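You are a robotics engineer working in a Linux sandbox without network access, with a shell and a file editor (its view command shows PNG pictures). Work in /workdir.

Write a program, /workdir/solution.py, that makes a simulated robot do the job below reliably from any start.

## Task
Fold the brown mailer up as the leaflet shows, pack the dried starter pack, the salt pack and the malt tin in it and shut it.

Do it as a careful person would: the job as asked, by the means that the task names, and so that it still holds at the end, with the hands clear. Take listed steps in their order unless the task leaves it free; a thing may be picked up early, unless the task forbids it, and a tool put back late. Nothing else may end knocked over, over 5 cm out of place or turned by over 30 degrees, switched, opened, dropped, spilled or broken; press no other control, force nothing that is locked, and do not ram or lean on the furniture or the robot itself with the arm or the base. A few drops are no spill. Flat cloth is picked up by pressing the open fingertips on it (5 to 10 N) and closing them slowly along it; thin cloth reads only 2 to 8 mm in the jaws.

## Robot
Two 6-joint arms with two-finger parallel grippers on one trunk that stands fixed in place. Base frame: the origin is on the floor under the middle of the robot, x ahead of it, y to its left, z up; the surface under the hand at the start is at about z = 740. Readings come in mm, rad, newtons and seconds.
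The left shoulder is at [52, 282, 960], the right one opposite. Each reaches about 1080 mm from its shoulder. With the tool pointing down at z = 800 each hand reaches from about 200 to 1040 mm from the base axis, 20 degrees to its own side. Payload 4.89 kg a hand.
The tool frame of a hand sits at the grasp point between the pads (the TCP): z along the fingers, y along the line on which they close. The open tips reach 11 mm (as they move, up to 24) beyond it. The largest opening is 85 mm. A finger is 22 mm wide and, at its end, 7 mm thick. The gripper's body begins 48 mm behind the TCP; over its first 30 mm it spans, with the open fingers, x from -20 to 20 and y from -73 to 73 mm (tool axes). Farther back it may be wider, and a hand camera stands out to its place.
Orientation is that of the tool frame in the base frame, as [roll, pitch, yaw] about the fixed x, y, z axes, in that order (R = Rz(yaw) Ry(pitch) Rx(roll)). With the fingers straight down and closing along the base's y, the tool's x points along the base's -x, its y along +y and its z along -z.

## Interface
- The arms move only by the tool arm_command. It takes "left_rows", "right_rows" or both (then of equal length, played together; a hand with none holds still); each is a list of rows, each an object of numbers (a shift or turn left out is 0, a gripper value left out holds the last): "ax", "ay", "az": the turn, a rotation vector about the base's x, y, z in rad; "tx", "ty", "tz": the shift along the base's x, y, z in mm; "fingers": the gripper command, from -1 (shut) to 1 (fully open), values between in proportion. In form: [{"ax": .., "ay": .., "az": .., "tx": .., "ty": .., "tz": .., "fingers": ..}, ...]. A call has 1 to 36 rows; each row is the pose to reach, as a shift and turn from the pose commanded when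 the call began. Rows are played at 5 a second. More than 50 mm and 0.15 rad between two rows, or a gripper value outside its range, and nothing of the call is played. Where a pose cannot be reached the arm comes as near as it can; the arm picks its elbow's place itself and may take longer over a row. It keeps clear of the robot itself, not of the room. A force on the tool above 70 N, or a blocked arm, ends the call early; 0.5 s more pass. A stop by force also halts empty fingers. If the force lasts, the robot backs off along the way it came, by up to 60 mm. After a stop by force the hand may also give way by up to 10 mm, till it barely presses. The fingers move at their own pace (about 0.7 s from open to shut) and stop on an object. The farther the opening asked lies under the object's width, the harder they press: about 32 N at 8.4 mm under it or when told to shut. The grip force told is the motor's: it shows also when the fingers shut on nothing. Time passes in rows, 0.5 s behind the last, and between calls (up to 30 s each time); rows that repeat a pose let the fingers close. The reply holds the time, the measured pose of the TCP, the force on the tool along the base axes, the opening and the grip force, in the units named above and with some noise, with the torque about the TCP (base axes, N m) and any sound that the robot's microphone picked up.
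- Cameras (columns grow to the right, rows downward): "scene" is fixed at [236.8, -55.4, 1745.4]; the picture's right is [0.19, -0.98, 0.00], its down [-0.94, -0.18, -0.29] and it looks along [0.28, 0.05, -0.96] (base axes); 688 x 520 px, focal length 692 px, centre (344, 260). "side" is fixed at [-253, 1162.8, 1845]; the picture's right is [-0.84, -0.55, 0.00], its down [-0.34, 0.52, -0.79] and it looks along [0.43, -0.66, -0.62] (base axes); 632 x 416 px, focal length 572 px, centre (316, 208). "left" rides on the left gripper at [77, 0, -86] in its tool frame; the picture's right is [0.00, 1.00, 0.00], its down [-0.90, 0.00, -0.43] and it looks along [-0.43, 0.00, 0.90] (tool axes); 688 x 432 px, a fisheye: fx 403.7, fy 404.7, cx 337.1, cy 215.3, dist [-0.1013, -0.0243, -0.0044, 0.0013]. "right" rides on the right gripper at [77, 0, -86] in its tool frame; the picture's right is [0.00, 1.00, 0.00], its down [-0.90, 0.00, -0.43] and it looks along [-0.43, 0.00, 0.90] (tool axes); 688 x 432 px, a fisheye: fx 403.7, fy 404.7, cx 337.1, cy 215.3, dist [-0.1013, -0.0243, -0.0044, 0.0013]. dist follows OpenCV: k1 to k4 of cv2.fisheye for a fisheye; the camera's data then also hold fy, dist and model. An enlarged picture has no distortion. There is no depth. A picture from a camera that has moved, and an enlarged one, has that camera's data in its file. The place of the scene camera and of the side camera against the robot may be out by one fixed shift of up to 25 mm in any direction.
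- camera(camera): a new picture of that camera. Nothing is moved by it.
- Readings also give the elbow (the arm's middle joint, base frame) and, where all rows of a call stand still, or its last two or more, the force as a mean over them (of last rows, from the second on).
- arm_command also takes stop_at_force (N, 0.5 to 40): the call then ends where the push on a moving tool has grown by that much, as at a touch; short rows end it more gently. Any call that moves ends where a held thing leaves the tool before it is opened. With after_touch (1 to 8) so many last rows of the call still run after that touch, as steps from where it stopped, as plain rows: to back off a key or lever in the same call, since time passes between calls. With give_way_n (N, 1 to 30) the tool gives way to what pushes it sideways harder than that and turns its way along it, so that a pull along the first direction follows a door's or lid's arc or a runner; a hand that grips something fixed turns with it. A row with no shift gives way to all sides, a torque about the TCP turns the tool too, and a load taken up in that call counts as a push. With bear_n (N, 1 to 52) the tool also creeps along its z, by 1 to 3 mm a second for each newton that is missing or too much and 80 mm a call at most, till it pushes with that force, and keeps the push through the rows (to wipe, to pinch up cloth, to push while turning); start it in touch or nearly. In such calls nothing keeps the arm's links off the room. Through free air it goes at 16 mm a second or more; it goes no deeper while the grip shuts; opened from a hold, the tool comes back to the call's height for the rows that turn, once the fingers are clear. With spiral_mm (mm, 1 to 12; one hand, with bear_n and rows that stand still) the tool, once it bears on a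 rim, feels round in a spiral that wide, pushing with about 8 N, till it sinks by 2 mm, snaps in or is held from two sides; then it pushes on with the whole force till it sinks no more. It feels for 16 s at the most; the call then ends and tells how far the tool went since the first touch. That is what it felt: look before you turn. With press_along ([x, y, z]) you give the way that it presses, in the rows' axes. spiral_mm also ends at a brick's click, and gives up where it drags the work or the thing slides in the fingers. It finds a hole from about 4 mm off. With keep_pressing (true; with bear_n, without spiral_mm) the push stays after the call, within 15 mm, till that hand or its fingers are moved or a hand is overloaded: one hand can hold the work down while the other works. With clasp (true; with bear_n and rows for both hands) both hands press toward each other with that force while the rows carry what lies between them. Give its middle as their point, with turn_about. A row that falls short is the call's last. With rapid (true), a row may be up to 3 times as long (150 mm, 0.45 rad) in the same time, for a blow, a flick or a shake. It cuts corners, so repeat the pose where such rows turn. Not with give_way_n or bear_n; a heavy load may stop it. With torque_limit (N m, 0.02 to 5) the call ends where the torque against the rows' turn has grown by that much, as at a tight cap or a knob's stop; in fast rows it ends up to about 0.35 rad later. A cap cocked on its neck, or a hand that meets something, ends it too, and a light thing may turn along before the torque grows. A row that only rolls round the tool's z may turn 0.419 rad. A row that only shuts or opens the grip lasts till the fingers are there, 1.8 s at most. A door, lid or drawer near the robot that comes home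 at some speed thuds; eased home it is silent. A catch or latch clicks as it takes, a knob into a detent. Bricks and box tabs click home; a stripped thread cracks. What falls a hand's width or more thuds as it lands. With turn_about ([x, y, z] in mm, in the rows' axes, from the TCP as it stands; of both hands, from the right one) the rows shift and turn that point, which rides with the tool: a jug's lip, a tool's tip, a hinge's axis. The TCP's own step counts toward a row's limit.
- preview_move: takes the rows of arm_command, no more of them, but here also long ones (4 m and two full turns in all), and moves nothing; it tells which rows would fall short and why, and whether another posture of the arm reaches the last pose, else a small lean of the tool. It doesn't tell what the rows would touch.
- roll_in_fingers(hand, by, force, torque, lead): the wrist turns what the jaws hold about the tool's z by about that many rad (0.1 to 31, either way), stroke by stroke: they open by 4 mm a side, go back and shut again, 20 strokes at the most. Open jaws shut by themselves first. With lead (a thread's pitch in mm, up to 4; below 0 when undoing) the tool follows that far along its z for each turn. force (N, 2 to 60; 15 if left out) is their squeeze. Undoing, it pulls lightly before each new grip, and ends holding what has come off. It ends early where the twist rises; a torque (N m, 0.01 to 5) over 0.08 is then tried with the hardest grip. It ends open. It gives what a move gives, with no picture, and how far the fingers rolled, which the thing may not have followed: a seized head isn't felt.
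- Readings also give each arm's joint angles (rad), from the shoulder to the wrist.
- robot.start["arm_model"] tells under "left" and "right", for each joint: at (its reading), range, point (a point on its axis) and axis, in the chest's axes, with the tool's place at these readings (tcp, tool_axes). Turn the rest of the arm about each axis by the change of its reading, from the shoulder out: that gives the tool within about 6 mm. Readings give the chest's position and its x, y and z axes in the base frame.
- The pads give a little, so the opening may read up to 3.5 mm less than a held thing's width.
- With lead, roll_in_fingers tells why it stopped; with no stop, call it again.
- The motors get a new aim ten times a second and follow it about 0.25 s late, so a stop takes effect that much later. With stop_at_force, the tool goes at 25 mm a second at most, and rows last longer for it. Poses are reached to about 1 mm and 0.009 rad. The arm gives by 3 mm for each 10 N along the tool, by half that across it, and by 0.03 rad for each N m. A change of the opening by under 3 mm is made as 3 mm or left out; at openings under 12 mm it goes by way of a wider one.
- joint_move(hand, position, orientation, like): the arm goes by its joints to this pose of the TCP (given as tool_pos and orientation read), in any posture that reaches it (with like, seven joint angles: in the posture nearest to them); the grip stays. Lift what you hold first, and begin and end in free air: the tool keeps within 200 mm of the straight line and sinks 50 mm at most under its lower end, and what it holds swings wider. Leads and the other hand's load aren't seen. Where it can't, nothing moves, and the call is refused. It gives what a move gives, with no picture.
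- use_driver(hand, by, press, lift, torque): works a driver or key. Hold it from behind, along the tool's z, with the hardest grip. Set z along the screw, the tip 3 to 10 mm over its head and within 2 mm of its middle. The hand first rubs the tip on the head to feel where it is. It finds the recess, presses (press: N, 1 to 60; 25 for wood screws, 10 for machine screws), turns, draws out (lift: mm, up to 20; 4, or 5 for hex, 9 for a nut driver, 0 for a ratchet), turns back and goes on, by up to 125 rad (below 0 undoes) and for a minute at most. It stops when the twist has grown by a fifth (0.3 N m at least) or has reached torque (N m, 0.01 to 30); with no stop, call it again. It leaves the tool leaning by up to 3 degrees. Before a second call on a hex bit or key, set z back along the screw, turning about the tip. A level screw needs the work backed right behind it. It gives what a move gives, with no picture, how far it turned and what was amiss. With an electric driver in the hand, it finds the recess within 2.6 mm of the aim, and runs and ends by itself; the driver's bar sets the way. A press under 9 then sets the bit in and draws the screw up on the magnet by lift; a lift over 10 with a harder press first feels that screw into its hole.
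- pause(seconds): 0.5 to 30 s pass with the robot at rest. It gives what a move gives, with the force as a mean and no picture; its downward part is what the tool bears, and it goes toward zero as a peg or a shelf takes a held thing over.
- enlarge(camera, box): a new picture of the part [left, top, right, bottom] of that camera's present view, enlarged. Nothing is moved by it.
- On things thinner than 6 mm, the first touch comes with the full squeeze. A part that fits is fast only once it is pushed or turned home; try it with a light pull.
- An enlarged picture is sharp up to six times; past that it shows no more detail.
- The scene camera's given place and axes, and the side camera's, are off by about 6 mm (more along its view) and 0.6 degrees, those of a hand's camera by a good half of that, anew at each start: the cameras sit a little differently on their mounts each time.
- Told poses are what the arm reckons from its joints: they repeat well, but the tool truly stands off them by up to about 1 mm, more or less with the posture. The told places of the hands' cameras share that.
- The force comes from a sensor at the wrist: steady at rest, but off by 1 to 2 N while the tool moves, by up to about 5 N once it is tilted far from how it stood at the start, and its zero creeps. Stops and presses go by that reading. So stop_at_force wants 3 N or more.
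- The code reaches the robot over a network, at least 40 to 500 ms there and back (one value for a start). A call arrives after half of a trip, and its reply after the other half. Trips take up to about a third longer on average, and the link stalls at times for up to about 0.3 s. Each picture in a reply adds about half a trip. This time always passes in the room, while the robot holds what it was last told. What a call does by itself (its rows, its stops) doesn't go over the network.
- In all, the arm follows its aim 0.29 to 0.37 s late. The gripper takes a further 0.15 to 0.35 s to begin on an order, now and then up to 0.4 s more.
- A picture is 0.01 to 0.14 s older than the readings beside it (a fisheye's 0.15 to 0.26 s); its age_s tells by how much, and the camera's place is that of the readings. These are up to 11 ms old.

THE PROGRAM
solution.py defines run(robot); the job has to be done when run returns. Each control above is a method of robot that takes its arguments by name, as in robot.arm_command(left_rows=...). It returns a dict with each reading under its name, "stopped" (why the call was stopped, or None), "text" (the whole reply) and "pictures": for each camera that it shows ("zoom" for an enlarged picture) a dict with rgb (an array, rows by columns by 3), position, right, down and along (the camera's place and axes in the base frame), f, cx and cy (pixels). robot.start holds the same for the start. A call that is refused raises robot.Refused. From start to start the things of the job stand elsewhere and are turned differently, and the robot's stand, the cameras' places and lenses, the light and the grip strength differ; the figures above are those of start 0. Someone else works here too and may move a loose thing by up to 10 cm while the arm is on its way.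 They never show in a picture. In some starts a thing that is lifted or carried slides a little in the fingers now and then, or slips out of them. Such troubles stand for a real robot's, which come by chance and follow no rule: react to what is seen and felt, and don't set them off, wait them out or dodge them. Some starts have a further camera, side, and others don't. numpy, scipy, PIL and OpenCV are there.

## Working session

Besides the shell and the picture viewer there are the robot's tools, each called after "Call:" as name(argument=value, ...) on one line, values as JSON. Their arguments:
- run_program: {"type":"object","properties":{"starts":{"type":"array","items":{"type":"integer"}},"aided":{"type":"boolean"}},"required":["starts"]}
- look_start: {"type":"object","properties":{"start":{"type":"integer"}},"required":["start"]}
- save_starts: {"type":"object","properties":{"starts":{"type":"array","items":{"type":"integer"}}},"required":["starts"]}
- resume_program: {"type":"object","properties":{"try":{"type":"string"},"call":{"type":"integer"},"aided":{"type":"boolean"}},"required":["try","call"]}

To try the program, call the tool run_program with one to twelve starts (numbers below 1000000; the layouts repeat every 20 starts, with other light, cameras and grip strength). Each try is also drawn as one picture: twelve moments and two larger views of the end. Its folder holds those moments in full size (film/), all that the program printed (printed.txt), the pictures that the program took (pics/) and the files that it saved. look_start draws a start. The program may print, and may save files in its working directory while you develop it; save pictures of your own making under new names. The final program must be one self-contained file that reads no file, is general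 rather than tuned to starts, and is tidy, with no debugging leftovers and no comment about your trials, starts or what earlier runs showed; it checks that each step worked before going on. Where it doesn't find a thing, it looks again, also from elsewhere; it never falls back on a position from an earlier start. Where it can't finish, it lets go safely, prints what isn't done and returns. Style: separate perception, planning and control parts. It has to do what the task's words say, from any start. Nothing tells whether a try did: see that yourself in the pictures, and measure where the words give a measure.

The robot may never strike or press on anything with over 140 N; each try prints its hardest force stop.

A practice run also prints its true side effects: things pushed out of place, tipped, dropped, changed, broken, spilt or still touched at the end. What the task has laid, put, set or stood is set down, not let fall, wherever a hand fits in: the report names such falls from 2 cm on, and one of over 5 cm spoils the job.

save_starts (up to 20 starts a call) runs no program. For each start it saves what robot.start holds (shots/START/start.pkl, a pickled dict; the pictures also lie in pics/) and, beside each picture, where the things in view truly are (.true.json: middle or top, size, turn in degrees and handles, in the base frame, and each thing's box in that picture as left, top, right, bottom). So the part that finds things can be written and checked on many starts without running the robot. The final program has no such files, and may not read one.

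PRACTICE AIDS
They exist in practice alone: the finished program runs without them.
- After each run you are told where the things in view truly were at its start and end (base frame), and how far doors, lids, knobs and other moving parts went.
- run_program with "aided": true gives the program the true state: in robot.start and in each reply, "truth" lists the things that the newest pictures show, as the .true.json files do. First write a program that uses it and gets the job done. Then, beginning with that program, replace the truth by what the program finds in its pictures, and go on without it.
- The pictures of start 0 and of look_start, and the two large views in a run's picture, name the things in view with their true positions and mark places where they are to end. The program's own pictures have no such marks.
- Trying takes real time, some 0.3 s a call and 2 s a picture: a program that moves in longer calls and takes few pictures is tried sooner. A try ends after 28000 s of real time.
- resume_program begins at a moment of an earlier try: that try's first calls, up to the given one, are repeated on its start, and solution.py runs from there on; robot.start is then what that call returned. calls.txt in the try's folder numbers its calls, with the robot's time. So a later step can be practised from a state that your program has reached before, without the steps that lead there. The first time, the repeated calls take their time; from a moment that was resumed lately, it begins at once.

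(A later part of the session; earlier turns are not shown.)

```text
truly, at the start (base frame, mm): brown mailer middle [382.0, 115.0, 741.0], turned -25.0 degrees; dried starter pack middle [330.0, -101.0, 748.0], turned 0.0 degrees; brown mailer inside top [384.0, 119.0, 743.0], turned -25.0 degrees; salt pack middle [487.0, -98.0, 748.0], turned 31.0 degrees; malt tin middle [594.0, -118.0, 748.0], turned -118.0 degrees; leaflet middle [797.0, 129.0, 873.0], turned -93.0 degrees; leaflet middle [754.0, -440.0, 873.0], turned -90.0 degrees; lid disc middle [540.0, -310.0, 750.0], turned -90.0 degrees; brown mailer right lid wing middle [546.0, 218.0, 741.0], turned to 0.0 degrees (shut 90.0, open 0.0); raisin jar middle [475.0, -440.0, 799.0], turned -90.0 degrees; jar seal middle [445.0, -300.0, 745.0], turned -90.0 degrees; brown mailer right back ear middle [518.0, 140.0, 741.0], turned to 0.0 degrees (shut 90.0, open 0.0); brown mailer tuck flap middle [484.0, 332.0, 741.0], turned to -0.0 degrees (shut 90.0, open 0.0); brown mailer lid middle [451.0, 262.0, 741.0], turned to -0.0 degrees (shut 90.0, open 0.0); brown mailer right inner wall middle [555.0, 34.0, 741.0], turned to -0.0 degrees (shut 90.0, open 0.0); brown mailer right wall top middle [525.0, 48.0, 741.0], turned to -0.0 degrees (shut 90.0, open 0.0)
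truly, at the end (base frame, mm): brown mailer middle [434.0, 218.0, 741.0], turned 0.0 degrees; dried starter pack middle [380.0, 215.0, 751.0], turned 89.0 degrees; brown mailer inside top [434.0, 222.0, 743.0], turned 0.0 degrees; salt pack middle [439.0, 223.0, 751.0], turned 91.0 degrees; malt tin middle [490.0, 244.0, 751.0], turned -25.0 degrees; airlock block middle [540.0, -570.0, 750.0], turned -90.0 degrees; raisin jar middle [475.0, -440.0, 799.0], turned -90.0 degrees; airlock bell middle [355.0, -490.0, 755.0], turned -90.0 degrees; bored bung middle [355.0, -395.0, 749.0], turned -90.0 degrees; yellow t-shirt middle [492.0, 739.0, 766.0], its own corners (two of the hem, then the upper outer ends) [[510.0, 731.0, 741.0], [476.0, 790.0, 741.0], [454.0, 826.0, 745.0], [558.0, 666.0, 741.0]], the middle of its top edge [492.0, 854.0, 741.0], 24% lying open; mill deck middle [490.0, -993.0, 758.0], turned -90.0 degrees; leaflet middle [754.0, -440.0, 873.0], turned -90.0 degrees; deck rest middle [490.0, -993.0, 746.0], turned -90.0 degrees
truly, parts that move: brown mailer right lid wing turns from 90 (shut) to 0 (open) degrees: 0 at the start, 0 to 161 on the way, 91.9 at the end; brown mailer right back ear turns from 90 (shut) to 0 (open) degrees: 0 at the start, -2.9 to 151.6 on the way, 89.5 at the end; brown mailer tuck flap turns from 90 (shut) to 0 (open) degrees: -0 at the start, -0.6 to 108.6 on the way, 88.6 at the end; brown mailer lid turns from 90 (shut) to 0 (open) degrees: -0 at the start, -2.5 to 91 on the way, 91 at the end; brown mailer right inner wall turns from 90 (shut) to 0 (open) degrees: -0 at the start, -0 to 110.1 on the way, 86.8 at the end; brown mailer right wall top turns from 90 (shut) to 0 (open) degrees: -0 at the start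, -0.6 to 98.3 on the way, 92.5 at the end; brown mailer right front ear turns from 90 (shut) to 0 (open) degrees: -0 at the start, -13 to 154 on the way, 89.4 at the end; brown mailer left lid wing turns from 90 (shut) to 0 (open) degrees: 0 at the start, -1.4 to 159.1 on the way, 90.8 at the end
The mailer is folded, packed and shut.

start 107: the program ran to its end; ended at 816 s after 403 calls; force stops 0; side effects: none; picture: runs/045_start107/film.png
truly, at the start (base frame, mm): brown mailer middle [346.0, 205.0, 741.0], turned -56.0 degrees; dried starter pack middle [537.0, -163.0, 748.0], turned 2.0 degrees; brown mailer inside top [350.0, 207.0, 743.0], turned -56.0 degrees; salt pack middle [309.0, -123.0, 748.0], turned -22.0 degrees; malt tin middle [446.0, -111.0, 748.0], turned 141.0 degrees; leaflet middle [737.0, 30.0, 873.0], turned -96.0 degrees; brown mailer tuck flap middle [544.0, 340.0, 741.0], turned to -0.0 degrees (shut 90.0, open 0.0); brown mailer lid middle [481.0, 297.0, 741.0], turned to -0.0 degrees (shut 90.0, open 0.0); lid disc middle [490.0, -310.0, 750.0], turned -90.0 degrees; brown mailer right lid wing middle [539.0, 210.0, 741.0], turned to 0.0 degrees (shut 90.0, open 0.0); brown mailer left lid wing middle [422.0, 383.0, 741.0], turned to 0.0 degrees (shut 90.0, open 0.0); leaflet middle [704.0, -440.0, 873.0], turned -90.0 degrees; brown mailer right inner wall middle [454.0, 47.0, 741.0], turned to -0.0 degrees (shut 90.0, open 0.0); brown mailer back wall middle [414.0, 251.0, 741.0], turned to -0.0 degrees (shut 90.0, open 0.0); jar seal middle [395.0, -300.0, 745.0], turned -90.0 degrees; brown mailer right wall top middle [435.0, 75.0, 741.0], turned to -0.0 degrees (shut 90.0, open 0.0)
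truly, at the end (base frame, mm): brown mailer middle [434.0, 220.0, 741.0], turned 0.0 degrees; dried starter pack middle [380.0, 218.0, 751.0], turned 88.0 degrees; brown mailer inside top [434.0, 224.0, 743.0], turned 0.0 degrees; salt pack middle [439.0, 223.0, 751.0], turned 91.0 degrees; malt tin middle [489.0, 242.0, 751.0], turned -127.0 degrees; airlock block middle [490.0, -570.0, 750.0], turned -90.0 degrees; raisin jar middle [425.0, -440.0, 799.0], turned -90.0 degrees; airlock bell middle [305.0, -490.0, 755.0], turned -90.0 degrees; yellow t-shirt middle [442.0, 739.0, 766.0], its own corners (two of the hem, then the upper outer ends) [[460.0, 731.0, 741.0], [426.0, 790.0, 741.0], [404.0, 826.0, 745.0], [508.0, 666.0, 741.0]], the middle of its top edge [442.0, 854.0, 741.0], 24% lying open; leaflet middle [704.0, -440.0, 873.0], turned -90.0 degrees; bored bung middle [305.0, -395.0, 749.0], turned -90.0 degrees; mill deck middle [440.0, -993.0, 758.0], turned -90.0 degrees; deck rest middle [440.0, -993.0, 746.0], turned -90.0 degrees; notched side panel middle [564.0, -1002.0, 783.0], turned -90.0 degrees
truly, parts that move: brown mailer tuck flap turns from 90 (shut) to 0 (open) degrees: -0 at the start, -0.6 to 109.7 on the way, 88.6 at the end; brown mailer lid turns from 90 (shut) to 0 (open) degrees: -0 at the start, -2.3 to 91 on the way, 91 at the end; brown mailer right lid wing turns from 90 (shut) to 0 (open) degrees: 0 at the start, 0 to 158 on the way, 90.3 at the end; brown mailer left lid wing turns from 90 (shut) to 0 (open) degrees: 0 at the start, -1.4 to 158.8 on the way, 90.5 at the end; brown mailer right inner wall turns from 90 (shut) to 0 (open) degrees: -0 at the start, -0 to 109.4 on the way, 85.8 at the end; brown mailer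 back wall turns from 90 (shut) to 0 (open) degrees: -0 at the start, -0 to 91.3 on the way, 91 at the end; brown mailer right wall top turns from 90 (shut) to 0 (open) degrees: -0 at the start, -0.6 to 99 on the way, 93.5 at the end; brown mailer right outer wall turns from 90 (shut) to 0 (open) degrees: -0 at the start, -0 to 90.4 on the way, 89.6 at the end
The mailer is folded, packed and shut.

start 109: the program ran to its end; ended at 832 s after 417 calls; force stops 0; side effects: none; picture: runs/045_start109/film.png
truly, at the start (base frame, mm): brown mailer middle [447.0, 167.0, 741.0], turned -5.0 degrees; dried starter pack middle [365.0, -16.0, 748.0], turned -142.0 degrees; brown mailer inside top [448.0, 171.0, 743.0], turned -5.0 degrees; salt pack middle [590.0, -28.0, 748.0], turned 178.0 degrees; malt tin middle [457.0, -138.0, 748.0], turned -106.0 degrees; brown mailer right lid wing middle [567.0, 319.0, 741.0], turned to 0.0 degrees (shut 90.0, open 0.0); brown mailer right back ear middle [567.0, 236.0, 741.0], turned to 0.0 degrees (shut 90.0, open 0.0); brown mailer tuck flap middle [470.0, 405.0, 741.0], turned to -0.0 degrees (shut 90.0, open 0.0); brown mailer lid middle [463.0, 329.0, 741.0], turned to -0.0 degrees (shut 90.0, open 0.0); leaflet middle [797.0, 151.0, 873.0], turned -84.0 degrees; brown mailer back wall middle [455.0, 249.0, 741.0], turned to -0.0 degrees (shut 90.0, open 0.0); lid disc middle [540.0, -310.0, 750.0], turned -90.0 degrees; brown mailer right wall top middle [605.0, 152.0, 741.0], turned to -0.0 degrees (shut 90.0, open 0.0); brown mailer right inner wall middle [637.0, 149.0, 741.0], turned to -0.0 degrees (shut 90.0, open 0.0); brown mailer right outer wall middle [571.0, 155.0, 741.0],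 turned to -0.0 degrees (shut 90.0, open 0.0); brown mailer right front ear middle [552.0, 76.0, 741.0], turned to -0.0 degrees (shut 90.0, open 0.0)
truly, at the end (base frame, mm): brown mailer middle [458.0, 216.0, 741.0], turned 0.0 degrees; dried starter pack middle [405.0, 212.0, 751.0], turned -91.0 degrees; brown mailer inside top [458.0, 220.0, 743.0], turned 0.0 degrees; salt pack middle [463.0, 218.0, 751.0], turned -89.0 degrees; malt tin middle [514.0, 241.0, 751.0], turned -10.0 degrees; airlock block middle [540.0, -570.0, 750.0], turned -90.0 degrees; raisin jar middle [475.0, -440.0, 799.0], turned -90.0 degrees; airlock bell middle [355.0, -490.0, 755.0], turned -90.0 degrees; bored bung middle [355.0, -395.0, 749.0], turned -90.0 degrees; yellow t-shirt middle [492.0, 739.0, 766.0], its own corners (two of the hem, then the upper outer ends) [[510.0, 731.0, 741.0], [476.0, 790.0, 741.0], [454.0, 826.0, 745.0], [558.0, 666.0, 741.0]], the middle of its top edge [492.0, 854.0, 741.0], 24% lying open; mill deck middle [490.0, -993.0, 758.0], turned -90.0 degrees; leaflet middle [754.0, -440.0, 873.0], turned -90.0 degrees; deck rest middle [490.0, -993.0, 746.0], turned -90.0 degrees
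truly, parts that move: brown mailer right lid wing turns from 90 (shut) to 0 (open) degrees: 0 at the start, 0 to 159.8 on the way, 90.9 at the end; brown mailer right back ear turns from 90 (shut) to 0 (open) degrees: 0 at the start, -3.1 to 148.9 on the way, 89.5 at the end; brown mailer tuck flap turns from 90 (shut) to 0 (open) degrees: -0 at the start, -0.6 to 108.1 on the way, 88.3 at the end; brown mailer lid turns from 90 (shut) to 0 (open) degrees: -0 at the start, -2.4 to 91.2 on the way, 91.2 at the end; brown mailer back wall turns from 90 (shut) to 0 (open) degrees: -0 at the start, -0 to 91.3 on the way, 90.9 at the end; brown mailer right wall top turns from 90 (shut) to 0 (open) degrees: -0 at the start, -0.6 to 99 on the way, 93.7 at the end; brown mailer right inner wall turns from 90 (shut) to 0 (open) degrees: -0 at the start, -0 to 109.5 on the way, 85.6 at the end; brown mailer right outer wall turns from 90 (shut) to 0 (open) degrees: -0 at the start, -0 to 90.4 on the way, 89.6 at the end
packing the three things: the thing was not where the fingers closed
The mailer is folded, packed and shut.

start 113: the program ran to its end; ended at 885 s after 408 calls; force stops 0; side effects: none; picture: runs/045_start113/film.png
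truly, at the start (base frame, mm): brown mailer middle [427.0, 122.0, 741.0], turned 11.0 degrees; dried starter pack middle [274.0, -76.0, 748.0], turned -179.0 degrees; brown mailer inside top [426.0, 126.0, 743.0], turned 11.0 degrees; salt pack middle [440.0, -134.0, 748.0], turned 10.0 degrees; malt tin middle [503.0, -47.0, 748.0], turned -96.0 degrees; leaflet middle [704.0, -390.0, 873.0], turned -90.0 degrees; leaflet middle [759.0, 146.0, 873.0], turned -92.0 degrees; brown mailer right inner wall middle [614.0, 158.0, 741.0], turned to -0.0 degrees (shut 90.0, open 0.0); brown mailer right wall top middle [582.0, 152.0, 741.0], turned to -0.0 degrees (shut 90.0, open 0.0); lid disc middle [490.0, -260.0, 750.0], turned -90.0 degrees; brown mailer right back ear middle [522.0, 223.0, 741.0], turned to 0.0 degrees (shut 90.0, open 0.0); brown mailer right outer wall middle [548.0, 146.0, 741.0], turned to -0.0 degrees (shut 90.0, open 0.0); brown mailer right lid wing middle [499.0, 302.0, 741.0], turned to 0.0 degrees (shut 90.0, open 0.0); raisin jar middle [425.0, -390.0, 799.0], turned -90.0 degrees; brown mailer right front ear middle [552.0, 64.0, 741.0], turned to -0.0 degrees (shut 90.0, open 0.0); brown mailer back wall middle [411.0, 203.0, 741.0], turned to -0.0 degrees (shut 90.0, open 0.0)
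truly, at the end (base frame, mm): brown mailer middle [440.0, 220.0, 741.0], turned 0.0 degrees; dried starter pack middle [388.0, 215.0, 751.0], turned -91.0 degrees; brown mailer inside top [440.0, 224.0, 743.0], turned 0.0 degrees; airlock block middle [490.0, -520.0, 750.0], turned -90.0 degrees; raisin jar middle [425.0, -390.0, 799.0], turned -90.0 degrees; yellow t-shirt middle [442.0, 789.0, 766.0], its own corners (two of the hem, then the upper outer ends) [[460.0, 781.0, 741.0], [426.0, 840.0, 741.0], [404.0, 876.0, 745.0], [508.0, 716.0, 741.0]], the middle of its top edge [442.0, 904.0, 741.0], 24% lying open; airlock bell middle [305.0, -440.0, 755.0], turned -90.0 degrees; mill deck middle [440.0, -943.0, 758.0], turned -90.0 degrees; deck rest middle [440.0, -943.0, 746.0], turned -90.0 degrees; notched side panel middle [564.0, -952.0, 783.0], turned -90.0 degrees; plain back panel middle [600.0, -952.0, 783.0], turned -90.0 degrees; leaflet middle [704.0, -390.0, 873.0], turned -90.0 degrees; notched side panel middle [636.0, -952.0, 783.0], turned -90.0 degrees; bored bung middle [305.0, -345.0, 749.0], turned -90.0 degrees; panel rack middle [600.0, -952.0, 750.0], turned -90.0 degrees
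truly, parts that move: brown mailer right inner wall turns from 90 (shut) to 0 (open) degrees: -0 at the start, -0 to 109.6 on the way, 85.6 at the end; brown mailer right wall top turns from 90 (shut) to 0 (open) degrees: -0 at the start, -0.7 to 99.3 on the way, 93.8 at the end; brown mailer right back ear turns from 90 (shut) to 0 (open) degrees: 0 at the start, -3.2 to 149.7 on the way, 89.5 at the end; brown mailer right outer wall turns from 90 (shut) to 0 (open) degrees: -0 at the start, -0 to 90.4 on the way, 89.6 at the end; brown mailer right lid wing turns from 90 (shut) to 0 (open) degrees: 0 at the start, 0 to 159.9 on the way, 91.3 at the end; brown mailer right front ear turns from 90 (shut) to 0 (open) degrees: -0 at the start, -19.2 to 155.7 on the way, 89.4 at the end; brown mailer back wall turns from 90 (shut) to 0 (open) degrees: -0 at the start, -0 to 91.2 on the way, 91 at the end; brown mailer lid turns from 90 (shut) to 0 (open) degrees: -0 at the start, -2.3 to 91.4 on the way, 91.4 at the end
The mailer is folded, packed and shut.

start 117: the program ran to its end; ended at 945 s after 424 calls; force stops 0; side effects: none; picture: runs/045_start117/film.png
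truly, at the start (base frame, mm): brown mailer middle [352.0, 225.0, 741.0], turned -91.0 degrees; dried starter pack middle [280.0, -66.0, 748.0], turned -133.0 degrees; brown mailer inside top [356.0, 225.0, 743.0], turned -91.0 degrees; salt pack middle [403.0, -46.0, 748.0], turned -62.0 degrees; malt tin middle [516.0, -57.0, 748.0], turned 0.0 degrees; lid disc middle [490.0, -210.0, 750.0], turned -90.0 degrees; leaflet middle [704.0, -340.0, 873.0], turned -90.0 degrees; brown mailer left lid wing middle [516.0, 326.0, 741.0], turned to 0.0 degrees (shut 90.0, open 0.0); jar seal middle [395.0, -200.0, 745.0], turned -90.0 degrees; brown mailer left back ear middle [434.0, 336.0, 741.0], turned to 0.0 degrees (shut 90.0, open 0.0); brown mailer right lid wing middle [512.0, 118.0, 741.0], turned to 0.0 degrees (shut 90.0, open 0.0); brown mailer left inner wall middle [355.0, 416.0, 741.0], turned to -0.0 degrees (shut 90.0, open 0.0); raisin jar middle [425.0, -340.0, 799.0], turned -90.0 degrees; brown mailer left wall top middle [355.0, 383.0, 741.0], turned to -0.0 degrees (shut 90.0, open 0.0); brown mailer left outer wall middle [354.0, 349.0, 741.0], turned to -0.0 degrees (shut 90.0, open 0.0); brown mailer right back ear middle [430.0, 111.0, 741.0], turned to 0.0 degrees (shut 90.0, open 0.0)
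truly, at the end (base frame, mm): brown mailer middle [416.0, 221.0, 741.0], turned 0.0 degrees; dried starter pack middle [365.0, 218.0, 751.0], turned -90.0 degrees; brown mailer inside top [416.0, 225.0, 743.0], turned 0.0 degrees; salt pack middle [420.0, 224.0, 751.0], turned 90.0 degrees; airlock block middle [490.0, -470.0, 750.0], turned -90.0 degrees; mill deck middle [440.0, -893.0, 758.0], turned -90.0 degrees; yellow t-shirt middle [442.0, 839.0, 766.0], its own corners (two of the hem, then the upper outer ends) [[460.0, 831.0, 741.0], [426.0, 890.0, 741.0], [404.0, 926.0, 745.0], [508.0, 766.0, 741.0]], the middle of its top edge [442.0, 954.0, 741.0], 24% lying open; notched side panel middle [564.0, -902.0, 783.0], turned -90.0 degrees; plain back panel middle [600.0, -902.0, 783.0], turned -90.0 degrees; raisin jar middle [425.0, -340.0, 799.0], turned -90.0 degrees; notched side panel middle [636.0, -902.0, 783.0], turned -90.0 degrees; airlock bell middle [305.0, -390.0, 755.0], turned -90.0 degrees; panel rack middle [600.0, -902.0, 750.0], turned -90.0 degrees
truly, parts that move: brown mailer left lid wing turns from 90 (shut) to 0 (open) degrees: 0 at the start, -1.4 to 159.9 on the way, 91.7 at the end; brown mailer left back ear turns from 90 (shut) to 0 (open) degrees: 0 at the start, -1.1 to 150.7 on the way, 89.5 at the end; brown mailer right lid wing turns from 90 (shut) to 0 (open) degrees: 0 at the start, 0 to 159.9 on the way, 91.8 at the end; brown mailer left inner wall turns from 90 (shut) to 0 (open) degrees: -0 at the start, -0 to 110.3 on the way, 85.4 at the end; brown mailer left wall top turns from 90 (shut) to 0 (open) degrees: -0 at the start, -0 to 99.5 on the way, 93.9 at the end; brown mailer left outer wall turns from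 90 (shut) to 0 (open) degrees: -0 at the start, -0 to 90.4 on the way, 89.6 at the end; brown mailer right back ear turns from 90 (shut) to 0 (open) degrees: 0 at the start, -3.3 to 149.7 on the way, 89.5 at the end; brown mailer right inner wall turns from 90 (shut) to 0 (open) degrees: -0 at the start, -0 to 100.5 on the way, 85.9 at the end
packing the three things: the thing slipped out of the fingers
The mailer is folded, packed and shut.

start 118: the program ran to its end; ended at 987 s after 408 calls; force stops 0; side effects: none; picture: runs/045_start118/film.png
truly, at the start (base frame, mm): brown mailer middle [449.0, 197.0, 741.0], turned 132.0 degrees; dried starter pack middle [245.0, -171.0, 748.0], turned 161.0 degrees; brown mailer inside top [446.0, 195.0, 743.0], turned 132.0 degrees; salt pack middle [328.0, -99.0, 748.0], turned -178.0 degrees; malt tin middle [502.0, -42.0, 748.0], turned 90.0 degrees; leaflet middle [744.0, 222.0, 873.0], turned -88.0 degrees; brown mailer front wall middle [510.0, 252.0, 741.0], turned to 0.0 degrees (shut 90.0, open 0.0); leaflet middle [704.0, -390.0, 873.0], turned -90.0 degrees; brown mailer right front ear middle [434.0, 335.0, 741.0], turned to -0.0 degrees (shut 90.0, open 0.0); lid disc middle [490.0, -260.0, 750.0], turned -90.0 degrees; brown mailer left front ear middle [584.0, 168.0, 741.0], turned to -0.0 degrees (shut 90.0, open 0.0); brown mailer right outer wall middle [366.0, 290.0, 741.0], turned to -0.0 degrees (shut 90.0, open 0.0); brown mailer right wall top middle [344.0, 315.0, 741.0], turned to -0.0 degrees (shut 90.0, open 0.0); brown mailer left outer wall middle [532.0, 105.0, 741.0], turned to -0.0 degrees (shut 90.0, open 0.0); brown mailer right inner wall middle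 [322.0, 339.0, 741.0], turned to -0.0 degrees (shut 90.0, open 0.0); raisin jar middle [425.0, -390.0, 799.0], turned -90.0 degrees
truly, at the end (base frame, mm): brown mailer middle [441.0, 219.0, 741.0], turned 0.0 degrees; dried starter pack middle [386.0, 219.0, 751.0], turned -92.0 degrees; brown mailer inside top [441.0, 223.0, 743.0], turned 0.0 degrees; salt pack middle [447.0, 223.0, 751.0], turned -90.0 degrees; malt tin middle [497.0, 242.0, 751.0], turned 179.0 degrees; airlock block middle [490.0, -520.0, 750.0], turned -90.0 degrees; raisin jar middle [425.0, -390.0, 799.0], turned -90.0 degrees; yellow t-shirt middle [442.0, 789.0, 766.0], its own corners (two of the hem, then the upper outer ends) [[460.0, 781.0, 741.0], [426.0, 840.0, 741.0], [404.0, 876.0, 745.0], [508.0, 716.0, 741.0]], the middle of its top edge [442.0, 904.0, 741.0], 24% lying open; airlock bell middle [305.0, -440.0, 755.0], turned -90.0 degrees; mill deck middle [440.0, -943.0, 758.0], turned -90.0 degrees; deck rest middle [440.0, -943.0, 746.0], turned -90.0 degrees; notched side panel middle [564.0, -952.0, 783.0], turned -90.0 degrees; plain back panel middle [600.0, -952.0, 783.0], turned -90.0 degrees; leaflet middle [704.0, -390.0, 873.0], turned -90.0 degrees; notched side panel middle [636.0, -952.0, 783.0], turned -90.0 degrees; bored bung middle [305.0, -345.0, 749.0], turned -90.0 degrees
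truly, parts that move: brown mailer front wall turns from 90 (shut) to 0 (open) degrees: 0 at the start, 0 to 143.4 on the way, 89.3 at the end; brown mailer right front ear turns from 90 (shut) to 0 (open) degrees: -0 at the start, -14.7 to 156.2 on the way, 89.4 at the end; brown mailer left front ear turns from 90 (shut) to 0 (open) degrees: -0 at the start, -14.7 to 156.5 on the way, 89.4 at the end; brown mailer right outer wall turns from 90 (shut) to 0 (open) degrees: -0 at the start, -0 to 90.4 on the way, 89.6 at the end; brown mailer right wall top turns from 90 (shut) to 0 (open) degrees: -0 at the start, -0.6 to 98.9 on the way, 93.7 at the end; brown mailer left outer wall turns from 90 (shut) to 0 (open) degrees: -0 at the start, -0 to 90.4 on the way, 89.6 at the end; brown mailer right inner wall turns from 90 (shut) to 0 (open) degrees: -0 at the start, -0 to 110.2 on the way, 85.6 at the end; brown mailer left inner wall turns from 90 (shut) to 0 (open) degrees: -0 at the start, -0 to 110.1 on the way, 84.8 at the end
The mailer is folded, packed and shut.
```

```bash
cd /workdir; ./lg 45 100 | tail -30 | cut -c1-220; cat src/c_plan.py
```

```text
ASIDE = {"left": Frame((200, 880, TABLE + 300), stance(V - 0.5 * U, -12, 30)),
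         "right": Frame((430, -660, TABLE + 300), stance(-V - 0.3 * U))}


def park_pose(hand, box):
    s = SIDE[hand]
    return Frame.level(*box.origin, -90) * tip_at(vec(s * 250, -10, 180), stance(s * U - 0.3 * V, s * 36))


def wall_pinch(u, camera, lean, angle):
    """The tool pose that pinches the front wall when that stands at `angle`."""
    foot, spin = vec(0, -HALF_DEPTH, CARD / 2), turn(U, 90 - angle)
    return Frame(foot - spin @ foot, spin) * tip_at(vec(u, -HALF_DEPTH, 36), stance(camera, lean), CARD)


def slide_pinch(side):
    return wall_pinch(side * 28, side * U, 0, 86)


def patch(u_first, u_last, v_first, v_last):
    return np.array([(u_first, v_first, 0), (u_last, v_first, 0), (u_last, v_last, 0), (u_first, v_last, 0)], float)


BLANK_MIDDLE = vec(0, 77, 0)
PRISING, PRISING_SPOT, HOLDING_SPOT = stance(-V, 0, 3), vec(0, -131, 0), vec(0, 20, CARD)

# For each stage: the area in which both arms reach all round the mailer, and the room that the hands need there.
STATIONS = {
    "walls": ([(316, 130), (316, 250), (420, 320), (480, 320), (480, 110), (340, 110)], [patch(-220, 30, 200, 300)]),
    "sides": ([(433, 275), (450, 330), (500, 330), (500, 275)],
              [patch(-245, 245, -100, 130), patch(-290, 290, -36, -16), patch(-380, 380, -40, -10), patch(-150, 150, 0, 160)]),
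    "lid": ([(415, 180), (415, 240), (450, 260), (500, 250), (500, 180)], [patch(-160, 160, -130, 150)]),
}


class Planner:
    """Chooses poses and routes from the arms' reach and the map of the table."""

    def __init__(self, arms):
        self.arms, self.table = arms, None

    def viewpoints(self, hand, box):
        """Poses from which this hand's camera sees the whole blank, from two sides."""
        middle, arm = box.world(BLANK_MIDDLE), self.arms[hand]
        home = unit((arm.points[0] - middle) * (1, 1, 0))
        poses = [Frame(middle + 30 * home + 67 * way + UP * 310, stance(way)) for way in (turn(UP, a) @ home for a in (-75, 75))]
        return [pose for pose in poses if arm.follow([pose])]

    def _room_behind(self, capsules):
        """How far an arm keeps from the leaflet, which leans away from it."""
        ends, radii = np.vstack(capsules[:2]), np.tile(capsules[2], 2)
        return np.min(self.table.back + np.minimum(0.4 * (ends[:, 2] - TABLE), 150) - ends[:, 0] - radii)

    def overhang(self, point):
        """How much too near the table's edge this point is for a fingertip to stand there."""
        column = np.clip(int(self.table.cells(point)[0]), 0, self.table.edge.shape[1] - 1)
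        return self.table.edge[0, column] + 18 - point[0]

    def prise(self, box):
        """Which hand lifts the front wall, where along its edge, and how the other hand leans as it holds the base."""
        options = []
        for lifter, u in product(SIDE, (28, -28, 60, -60)):
            arm, holder = self.arms[lifter], self.arms[OTHER[lifter]]
            path = [box * tip_at(PRISING_SPOT + (u, v, z), PRISING) for v, z in ((0, 110), (0, 0), (91, 45))]
            lifting = [arm.capsules(joints) for joints in arm.follow(path)]
            if len(lifting) < len(path) or self.overhang(path[1].origin) > 0:
                continue
            cramp = max(0, 400 - np.linalg.norm((path[1].origin - arm.points[0])[:2]))  # near its foot an arm touches harshly
            for azimuth, side in product(range(10, 180, 20), (1, -1)):
                lean = vec(cos(azimuth), sin(azimuth), 0)
                axes = turn(np.cross(UP, lean), 30) @ stance(side * lean)
                reached = holder.follow([box * tip_at(HOLDING_SPOT + UP * z, axes) for z in (90, 0)])
                if len(reached) == 2:
                    holding = holder.capsules(reached[-1])
                    apart = min(gaps(holding, each).min() for each in lifting)
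                    behind = min(map(self._room_behind, [holding, *lifting]))
                    options.append((min(apart, 65) + 2 * min(behind, 15) - abs(u) / 10 - cramp / 4 + side, lifter, u, axes))
        if not options:
            raise Trouble("the blank is out of reach")
        return max(options, key=lambda option: option[0])[1:]

    def _costs(self, outlines, yaw, pivot):
        """For each cell of the map, how bad it is to have the mailer's point `pivot` there."""
        table, spin = self.table, turn(UP, yaw)
        shapes = [((each - pivot) @ spin.T)[:, 1::-1] / table.CELL for each in outlines]
        half = int(np.abs(np.vstack(shapes)).max()) + 1
        room = cv2.erode(table.clearance, paint([each + half for each in shapes], (2 * half + 1,) * 2), borderType=cv2.BORDER_REPLICATE)
        support = table.SPOTS[..., 0] - (spin @ pivot)[0] - table.edge
        return (np.maximum(24 - room, 0) ** 2 + np.maximum(80 - support, 0) ** 2) / 50

    def _strain(self, points):
        """How awkward it is for the better placed arm to reach down to these points."""
        left, right = self.arms["left"], self.arms["right"]
        away = lambda point: np.linalg.norm((points - point)[..., :2], axis=-1)
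        shoulder = left.forward(left.solve(ASIDE["left"]))[1][1]
        with_right = np.max([np.abs(away(right.points[0]) - 580) - 280, 225 - away(shoulder)], 0)
        by_deck = np.maximum(ROBOT_FRONT + 85 - points[..., 0], 0)
        return np.maximum(np.minimum(with_right, 345 - away(left.points[0])), by_deck) ** 2 / 10

    def station(self, stage, box, outlines):
        """Where the mailer is to lie for a stage of the work."""
        (corners, room), spots = STATIONS[stage], self.table.SPOTS
        costs = np.linalg.norm(spots[..., :2] - np.mean(corners, 0), axis=-1) / 200
        costs += 2 * self._costs(outlines, -90, np.zeros(3)) + sum(self._costs([each], -90, np.zeros(3)) for each in room)
        costs[paint([self.table.cells(np.insert(corners, 2, 0, axis=1))], costs.shape) == 0] = np.inf
        return Frame.level(*spots.reshape(-1, 3)[np.argmin(costs)], -90)

    def route(self, box, goal, outlines):
        """Frames through which the mailer slides and turns to the goal, keeping off all else and on the table."""
        if np.linalg.norm(goal.origin - box.origin) < 12 and abs(wrap(goal.yaw - box.yaw)) < 3:
            return []
        outlines = outlines + [patch(-90, 90, -125, 0)]
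        corners = np.vstack(outlines)
        pivot = vec(0, (corners[:, 1].min() + corners[:, 1].max()) / 2, 0)
        yaws, part = np.arange(0, 360, 10), np.s_[10:-20:2, 50:-30:2]
        spots = self.table.SPOTS[part]
        costs = 1 + np.array([self._costs(outlines, yaw, pivot)[part] + self._strain(spots + turn(UP, yaw) @ (-V * HALF_DEPTH - pivot))
                              for yaw in yaws])
        nodes = np.arange(costs.size).reshape(costs.shape)
        links = []
        for k, i, j in product((0, 1), (-1, 0, 1), (-1, 0, 1)):
            here = nodes[:, 1:-1, 1:-1].ravel()
            there = np.roll(nodes, (k, i, j), (0, 1, 2))[:, 1:-1, 1:-1].ravel()
            if (k, i, j) > (0, 0, 0):
                links.append((np.linalg.norm((2 * k, i, j)) * (costs.flat[here] + costs.flat[there]), here, there))
        lengths, heres, theres = map(np.concatenate, zip(*links))

        def node(frame):
            nearest = np.argmin(np.linalg.norm(spots - frame.world(pivot), axis=-1))
            return nodes[int(round(frame.yaw / 10)) % len(yaws)].flat[nearest]

        graph = sparse.csr_matrix((lengths, (heres, theres)), (costs.size,) * 2)
        onward = dijkstra(graph, directed=False, indices=node(goal), return_predecessors=True)[1]
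        frames, at = [], onward[node(box)]
        while at >= 0 and at != node(goal):
            k, i, j = np.unravel_index(at, costs.shape)
            frames.append(Frame.level(*(spots[i, j] - turn(UP, yaws[k]) @ pivot), yaws[k]))
            at = onward[at]
        return frames + [goal]

    def slide(self, box, route):
        """The hand and side of the wall that take the blank farthest along a route, and that part of the route."""
        options = []
        for hand, side in product(("right", "left"), (1, -1)):
            pinch = slide_pinch(side)
            idle = self.arms[OTHER[hand]]
            path = [box * pinch.moved(UP * 100)] + [frame * pinch for frame in [box, *route]]
            reached = self.arms[hand].follow(path, other_arm=idle.capsules(idle.solve(ASIDE[OTHER[hand]])))
            options.append((hand, side, route[:max(0, len(reached) - 2)]))
        hand, side, part = max(options, key=lambda option: len(option[2]))
        if not part:
            raise Trouble("neither hand can slide the blank")
        return hand, side, part

    def grasp(self, name, thing, grip):
        """Of the ways to take a thing with the tool at `grip` in its frame, the handiest for the right arm."""
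        arm, options = self.arms["right"], []
        for spin in range(0, 360, 180 if THINGS[name][1] else 30):
            pose = thing * Frame.level(0, 0, 0, spin) * grip
            reached = arm.follow([pose.moved(UP * 110), pose])
            if len(reached) == 2:
                cramp = max(0, 50 - arm.own_gap(arm.capsules(reached[-1])))
                options.append((abs(wrap(thing.yaw + spin + 90)) + 8 * cramp, pose))
        if not options:
            raise Trouble(f"the {name} is out of reach")
        return min(options, key=lambda option: option[0])[1]grep: runs/45_start100/log.txt: No such file or directory
```

```bash
cd /workdir && cat src/c_arms.py src/d_control.py
```

```text
# ======================================================================================
# Planning: what the arms can reach, where the mailer is to lie and how it gets there
# ======================================================================================

HAND_CAPSULES = [((0, 0, 18), (0, 0, -10), 13), ((0, -14, -25), (0, 14, -25), 19), ((0, -46, -65), (0, 46, -65), 22),
                 ((0, 0, -105), (0, 0, -150), 41), ((-38, 0, -95), (-38, 0, -112), 22), ((40, 0, -122), (81, 0, -101), 12),
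                 ((81, 0, -101), (82, 0, -103), 23)]
MAST = (vec((-100, 0, 800)), vec((-50, 0, 1750)), vec(70))
OWN_GAP, ARM_GAP = 22.0, 45.0
KNUCKLES = np.array(list(product((-20, 20), (-73, 73), [-48])), float)


def meets_deck(pose):
    """Whether the gripper comes too near the deck on which the arms stand."""
    x, _, z = pose.world(KNUCKLES).T
    return np.any((x < ROBOT_FRONT) & (z < TABLE + 135))


def gaps(first, second):
    """The clearance between each capsule (end, end, radius) of one set and each of another."""
    (a, b, r), (c, d, s) = first, second
    points = a[:, None] + (b - a)[:, None] * np.linspace(0, 1, 12)[:, None]
    offsets, along = points[:, :, None] - c, d - c
    part = np.clip(np.sum(offsets * along, -1) / np.sum(along * along, -1), 0, 1)
    return np.linalg.norm(offsets - part[..., None] * along, axis=-1).min(1) - r[:, None] - s


class Arm:
    """The kinematics of one arm, from the robot's own description of it."""

    JOINTS = [0, 1, 3, 4, 5, 6]

    def __init__(self, start, hand):
        model = {key: np.array(value, float) for key, value in start["arm_model"][hand].items()}
        chest = Frame(start["chest position"], np.transpose(start["chest axes"]))
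        self.rest, self.limits = model["at"][self.JOINTS], model["range"][self.JOINTS]
        self.points = chest.world(model["point"][self.JOINTS])
        self.axes = np.array([unit(chest.axes @ axis) for axis in model["axis"][self.JOINTS]])
        self.tool = chest * Frame(model["tcp"], Rotation.from_matrix(model["tool_axes"].T).as_matrix())

    def forward(self, joints):
        """The tool's pose, and a point and the direction of each joint's axis."""
        spins = Rotation.from_rotvec(self.axes * (joints - self.rest)[:, None]).as_matrix()
        link, points, axes = Frame(np.zeros(3), np.eye(3)), [], []
        for point, axis, spin in zip(self.points, self.axes, spins):
            points.append(link.world(point))
            axes.append(link.axes @ axis)
            link = link * Frame(point - spin @ point, spin)
        return link * self.tool, np.array(points), np.array(axes)

    def _refine(self, pose, joints):
        for _ in range(25):
            tool, points, axes = self.forward(joints)
            miss = np.r_[pose.origin - tool.origin, 300 * Rotation.from_matrix(pose.axes @ tool.axes.T).as_rotvec()]
            if np.linalg.norm(miss) < 0.5:
                return joints
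            rates = np.c_[np.cross(axes, tool.origin - points), 300 * axes].T
            change = np.linalg.solve(rates.T @ rates + 60 * np.eye(6), rates.T @ miss)
            joints = joints + change * min(1, 0.4 / np.abs(change).max())
        return None

    def solve(self, pose, near=None):
        """Joint angles for the pose, going on from `near` or else in the resting posture; None if out of reach."""
        if near is None:
            upright = Rotation.align_vectors([self.tool.axes[:, 2]], [pose.axes[:, 2]])[0].as_matrix()
            joints = self._refine(Frame(pose.origin, upright.T @ self.tool.axes), self.rest)
            joints = None if joints is None else self._refine(pose, joints)
            if joints is not None:
                joints[5] = wrap(joints[5], 2 * np.pi)
        else:
            joints = self._refine(pose, near)
        if joints is None or np.any(np.abs(joints - self.limits.mean(1)) > np.ptp(self.limits, axis=1) / 2 - 0.05):
            return None
        return joints

    def follow(self, poses, joints=None, other_arm=None):
        """Joint angles along a path, for as far as the arm can keep to it."""
        result = []
        for pose in poses:
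            joints = self.solve(pose, joints)
            if joints is None or meets_deck(pose):
                break
            capsules = self.capsules(joints)
            if self.own_gap(capsules) < OWN_GAP or other_arm and gaps(capsules, other_arm).min() < ARM_GAP:
                break
            result.append(joints)
        return result

    def transit(self, joints, first, last):
        """Poses on the way to `last`: round the arm's own foot, and rolling whichever way round the wrist allows."""
        parts = np.arange(13) / 12
        points = first.origin + (last.origin - first.origin) * parts[:, None]
        outward = (points - self.points[0]) * (1, 1, 0)
        spans = np.linalg.norm(outward, axis=1)
        for roll, bulge in product((0, 360, -360), (0, 90)):
            wanted = np.interp(parts, (0, 1), spans[[0, -1]]) + bulge * sin(180 * parts)
            detour = np.maximum(np.minimum(wanted, 430) - spans, 0)
            path = [Frame(point, blend(first.axes, last.axes, part) @ turn(UP, roll * part))
                    for point, part in zip(points + outward * (detour / spans)[:, None], parts)][1:]
            if len(self.follow(path, joints)) == len(path):
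                return path if roll or detour.max() > 10 else [last]
        return [last]

    def capsules(self, joints):
        tool, (base, shoulder, elbow, wrist, roll, flange), axes = self.forward(joints)
        side, along = unit(shoulder - base), tool.axes[:, 2]
        upper = elbow + side * ((shoulder - elbow) @ side)
        parts = [(base - UP * 120, base + UP * 20, 62), (base, shoulder + side * 15, 60), (shoulder, upper, 55),
                 (upper + side * 15, elbow, 58), (elbow, wrist, 42), (wrist - side * 10, roll, 42),
                 (roll + (roll - flange) * 0.15, flange, 42), (flange - along * 115, flange - along * 5, 40)]
        parts += [(tool.world(a), tool.world(b), r) for a, b, r in HAND_CAPSULES]
        return tuple(np.array(each, float) for each in zip(*parts))

    def own_gap(self, capsules):
        """How near the wrist and hand come to the arm's own foot and upper arm, and the elbow to the camera's mast."""
        return min(gaps([each[:3] for each in capsules], [each[6:] for each in capsules]).min(), gaps(capsules, MAST).min())

# ======================================================================================
# Control: moving the two hands
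# ======================================================================================

class Hands:
    """Turns paths of tool poses into the robot's rows and keeps the latest readings."""

    def __init__(self, robot):
        self.robot, self.reply = robot, robot.start
        self.arms = {hand: Arm(robot.start, hand) for hand in SIDE}
        self.aim = {hand: self.pose(hand) for hand in SIDE}
        self.clicks = 0

    def pose(self, hand):
        axes = Rotation.from_euler("xyz", self.reply[hand + "_orientation"]).as_matrix()
        return Frame(self.reply[hand + "_tool_pos"], axes)

    def force(self, hand):
        return np.array(self.reply[hand + "_force"], float)

    def opening(self, hand):
        return float(self.reply[hand + "_gripper_width"])

    def wait(self, seconds):
        self.reply = self.robot.pause(seconds=seconds)

    def _steps(self, hand, path, step):
        """Cuts a path of poses, or (pose, opening) pairs, into steps that one row can make."""
        here, steps = self.aim[hand], []
        for stop in path:
            there, opening = stop if isinstance(stop, tuple) else (stop, None)
            shift = there.origin - here.origin
            spin = Rotation.from_matrix(there.axes @ here.axes.T).as_rotvec()
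            count = max(1, int(np.ceil(max(np.linalg.norm(shift) / step, np.linalg.norm(spin) / 0.145) - 1e-6)))
            for part in np.arange(1, count + 1) / count:
                axes = Rotation.from_rotvec(spin * part).as_matrix() @ here.axes
                steps.append((Frame(here.origin + shift * part, axes), opening))
            here = there
        return steps

    def _row(self, hand, pose, opening):
        start = self.aim[hand]
        spin = Rotation.from_matrix(pose.axes @ start.axes.T).as_rotvec()
        row = dict(zip(("tx", "ty", "tz", "ax", "ay", "az"), map(float, np.r_[pose.origin - start.origin, spin])))
        if opening is not None:
            row["fingers"] = float(np.clip(opening / 42.5 - 1, -1, 1))
        return row

    def play(self, paths, step=48.0, **options):
        """Moves the hands along their paths together; returns why it stopped early, or None."""
        steps = {hand: self._steps(hand, path, step) for hand, path in paths.items()}
        first, count = 0, max(map(len, steps.values()))
        while first < count:
            part = {hand: [each[min(i, len(each) - 1)] for i in range(first, min(first + 36, count))]
                    for hand, each in steps.items()}
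            rows = {hand + "_rows": [self._row(hand, *each) for each in part[hand]] for hand in part}
            self.reply = self.robot.arm_command(**rows, **options)
            self.clicks += "click" in self.reply["text"]
            stopped = self.reply["stopped"]
            if not stopped:
                self.aim.update({hand: part[hand][-1][0] for hand in part})
                first += 36
                continue
            self.aim = {hand: self.pose(hand) for hand in SIDE}
            if "left the tool" not in stopped:
                return stopped
            first += int(re.search(r"row (\d+)", stopped).group(1)) - 1
            rest = {hand: each[min(first, len(each) - 1):] for hand, each in steps.items()}
            return self.play(rest, step, **options)
        return None

    def move(self, hand, path, step=48.0):
        stopped = self.play({hand: path}, step)
        if stopped:
            raise Trouble(f"the {hand} hand was stopped: {stopped}")

    def travel(self, hand, path, step=48.0, within=8.0):
        """A move that ends in free air, where the reading of the pose can be taken as the aim."""
        self.move(hand, path, step)
        miss = np.linalg.norm(self.pose(hand).origin - self.aim[hand].origin)
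        self.aim[hand] = self.pose(hand)
        if miss > within:
            raise Trouble(f"the {hand} hand fell {miss:.0f} mm short")

    def swing(self, hand, pose, opening=None):
        """Travels straight to a pose, the wrist turning the way round that its joints allow."""
        path = self.arms[hand].transit(np.array(self.reply[hand + "_joint angles"])[Arm.JOINTS], self.aim[hand], pose)
        self.travel(hand, [(each, opening) for each in path])

    def press(self, hand, touch, force):
        """Goes down past the pose `touch`, where the hand meets something, until it bears `force`."""
        along = touch.axes[:, 2]
        give = -0.18 * UP - 0.13 * along * along[2]  # mm for each N; the arm is softer along the tool
        free = self.force(hand)[2]
        pose = touch.moved(give * force)
        self.move(hand, [touch.moved(UP * 2), pose], step=12)
        for _ in range(3):
            missing = force - (self.force(hand)[2] - free)
            if abs(missing) < np.clip(0.2 * force, 1.2, 3.0):
                break
            pose = pose.moved(give * missing)
            self.move(hand, [pose])
        return pose

    def skim(self, hand, touch):
        """Feels for the table near the pose `touch` and returns the pose that just clears it."""
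        self.move(hand, [touch.moved(UP * 2)] * 3)
        free = self.force(hand)[2]
        for height in np.arange(1.0, -4.0, -0.5):
            self.move(hand, [touch.moved(UP * height)] * 3)
            borne = self.force(hand)[2] - free
            if borne > 1.2:
                return touch.moved(UP * (height + 0.3 * borne + 0.2))
        raise Trouble("the table was not felt")

    def grip(self, hand, opening):
        self.move(hand, [(self.aim[hand], opening)] * 6)
        return self.opening(hand)
```

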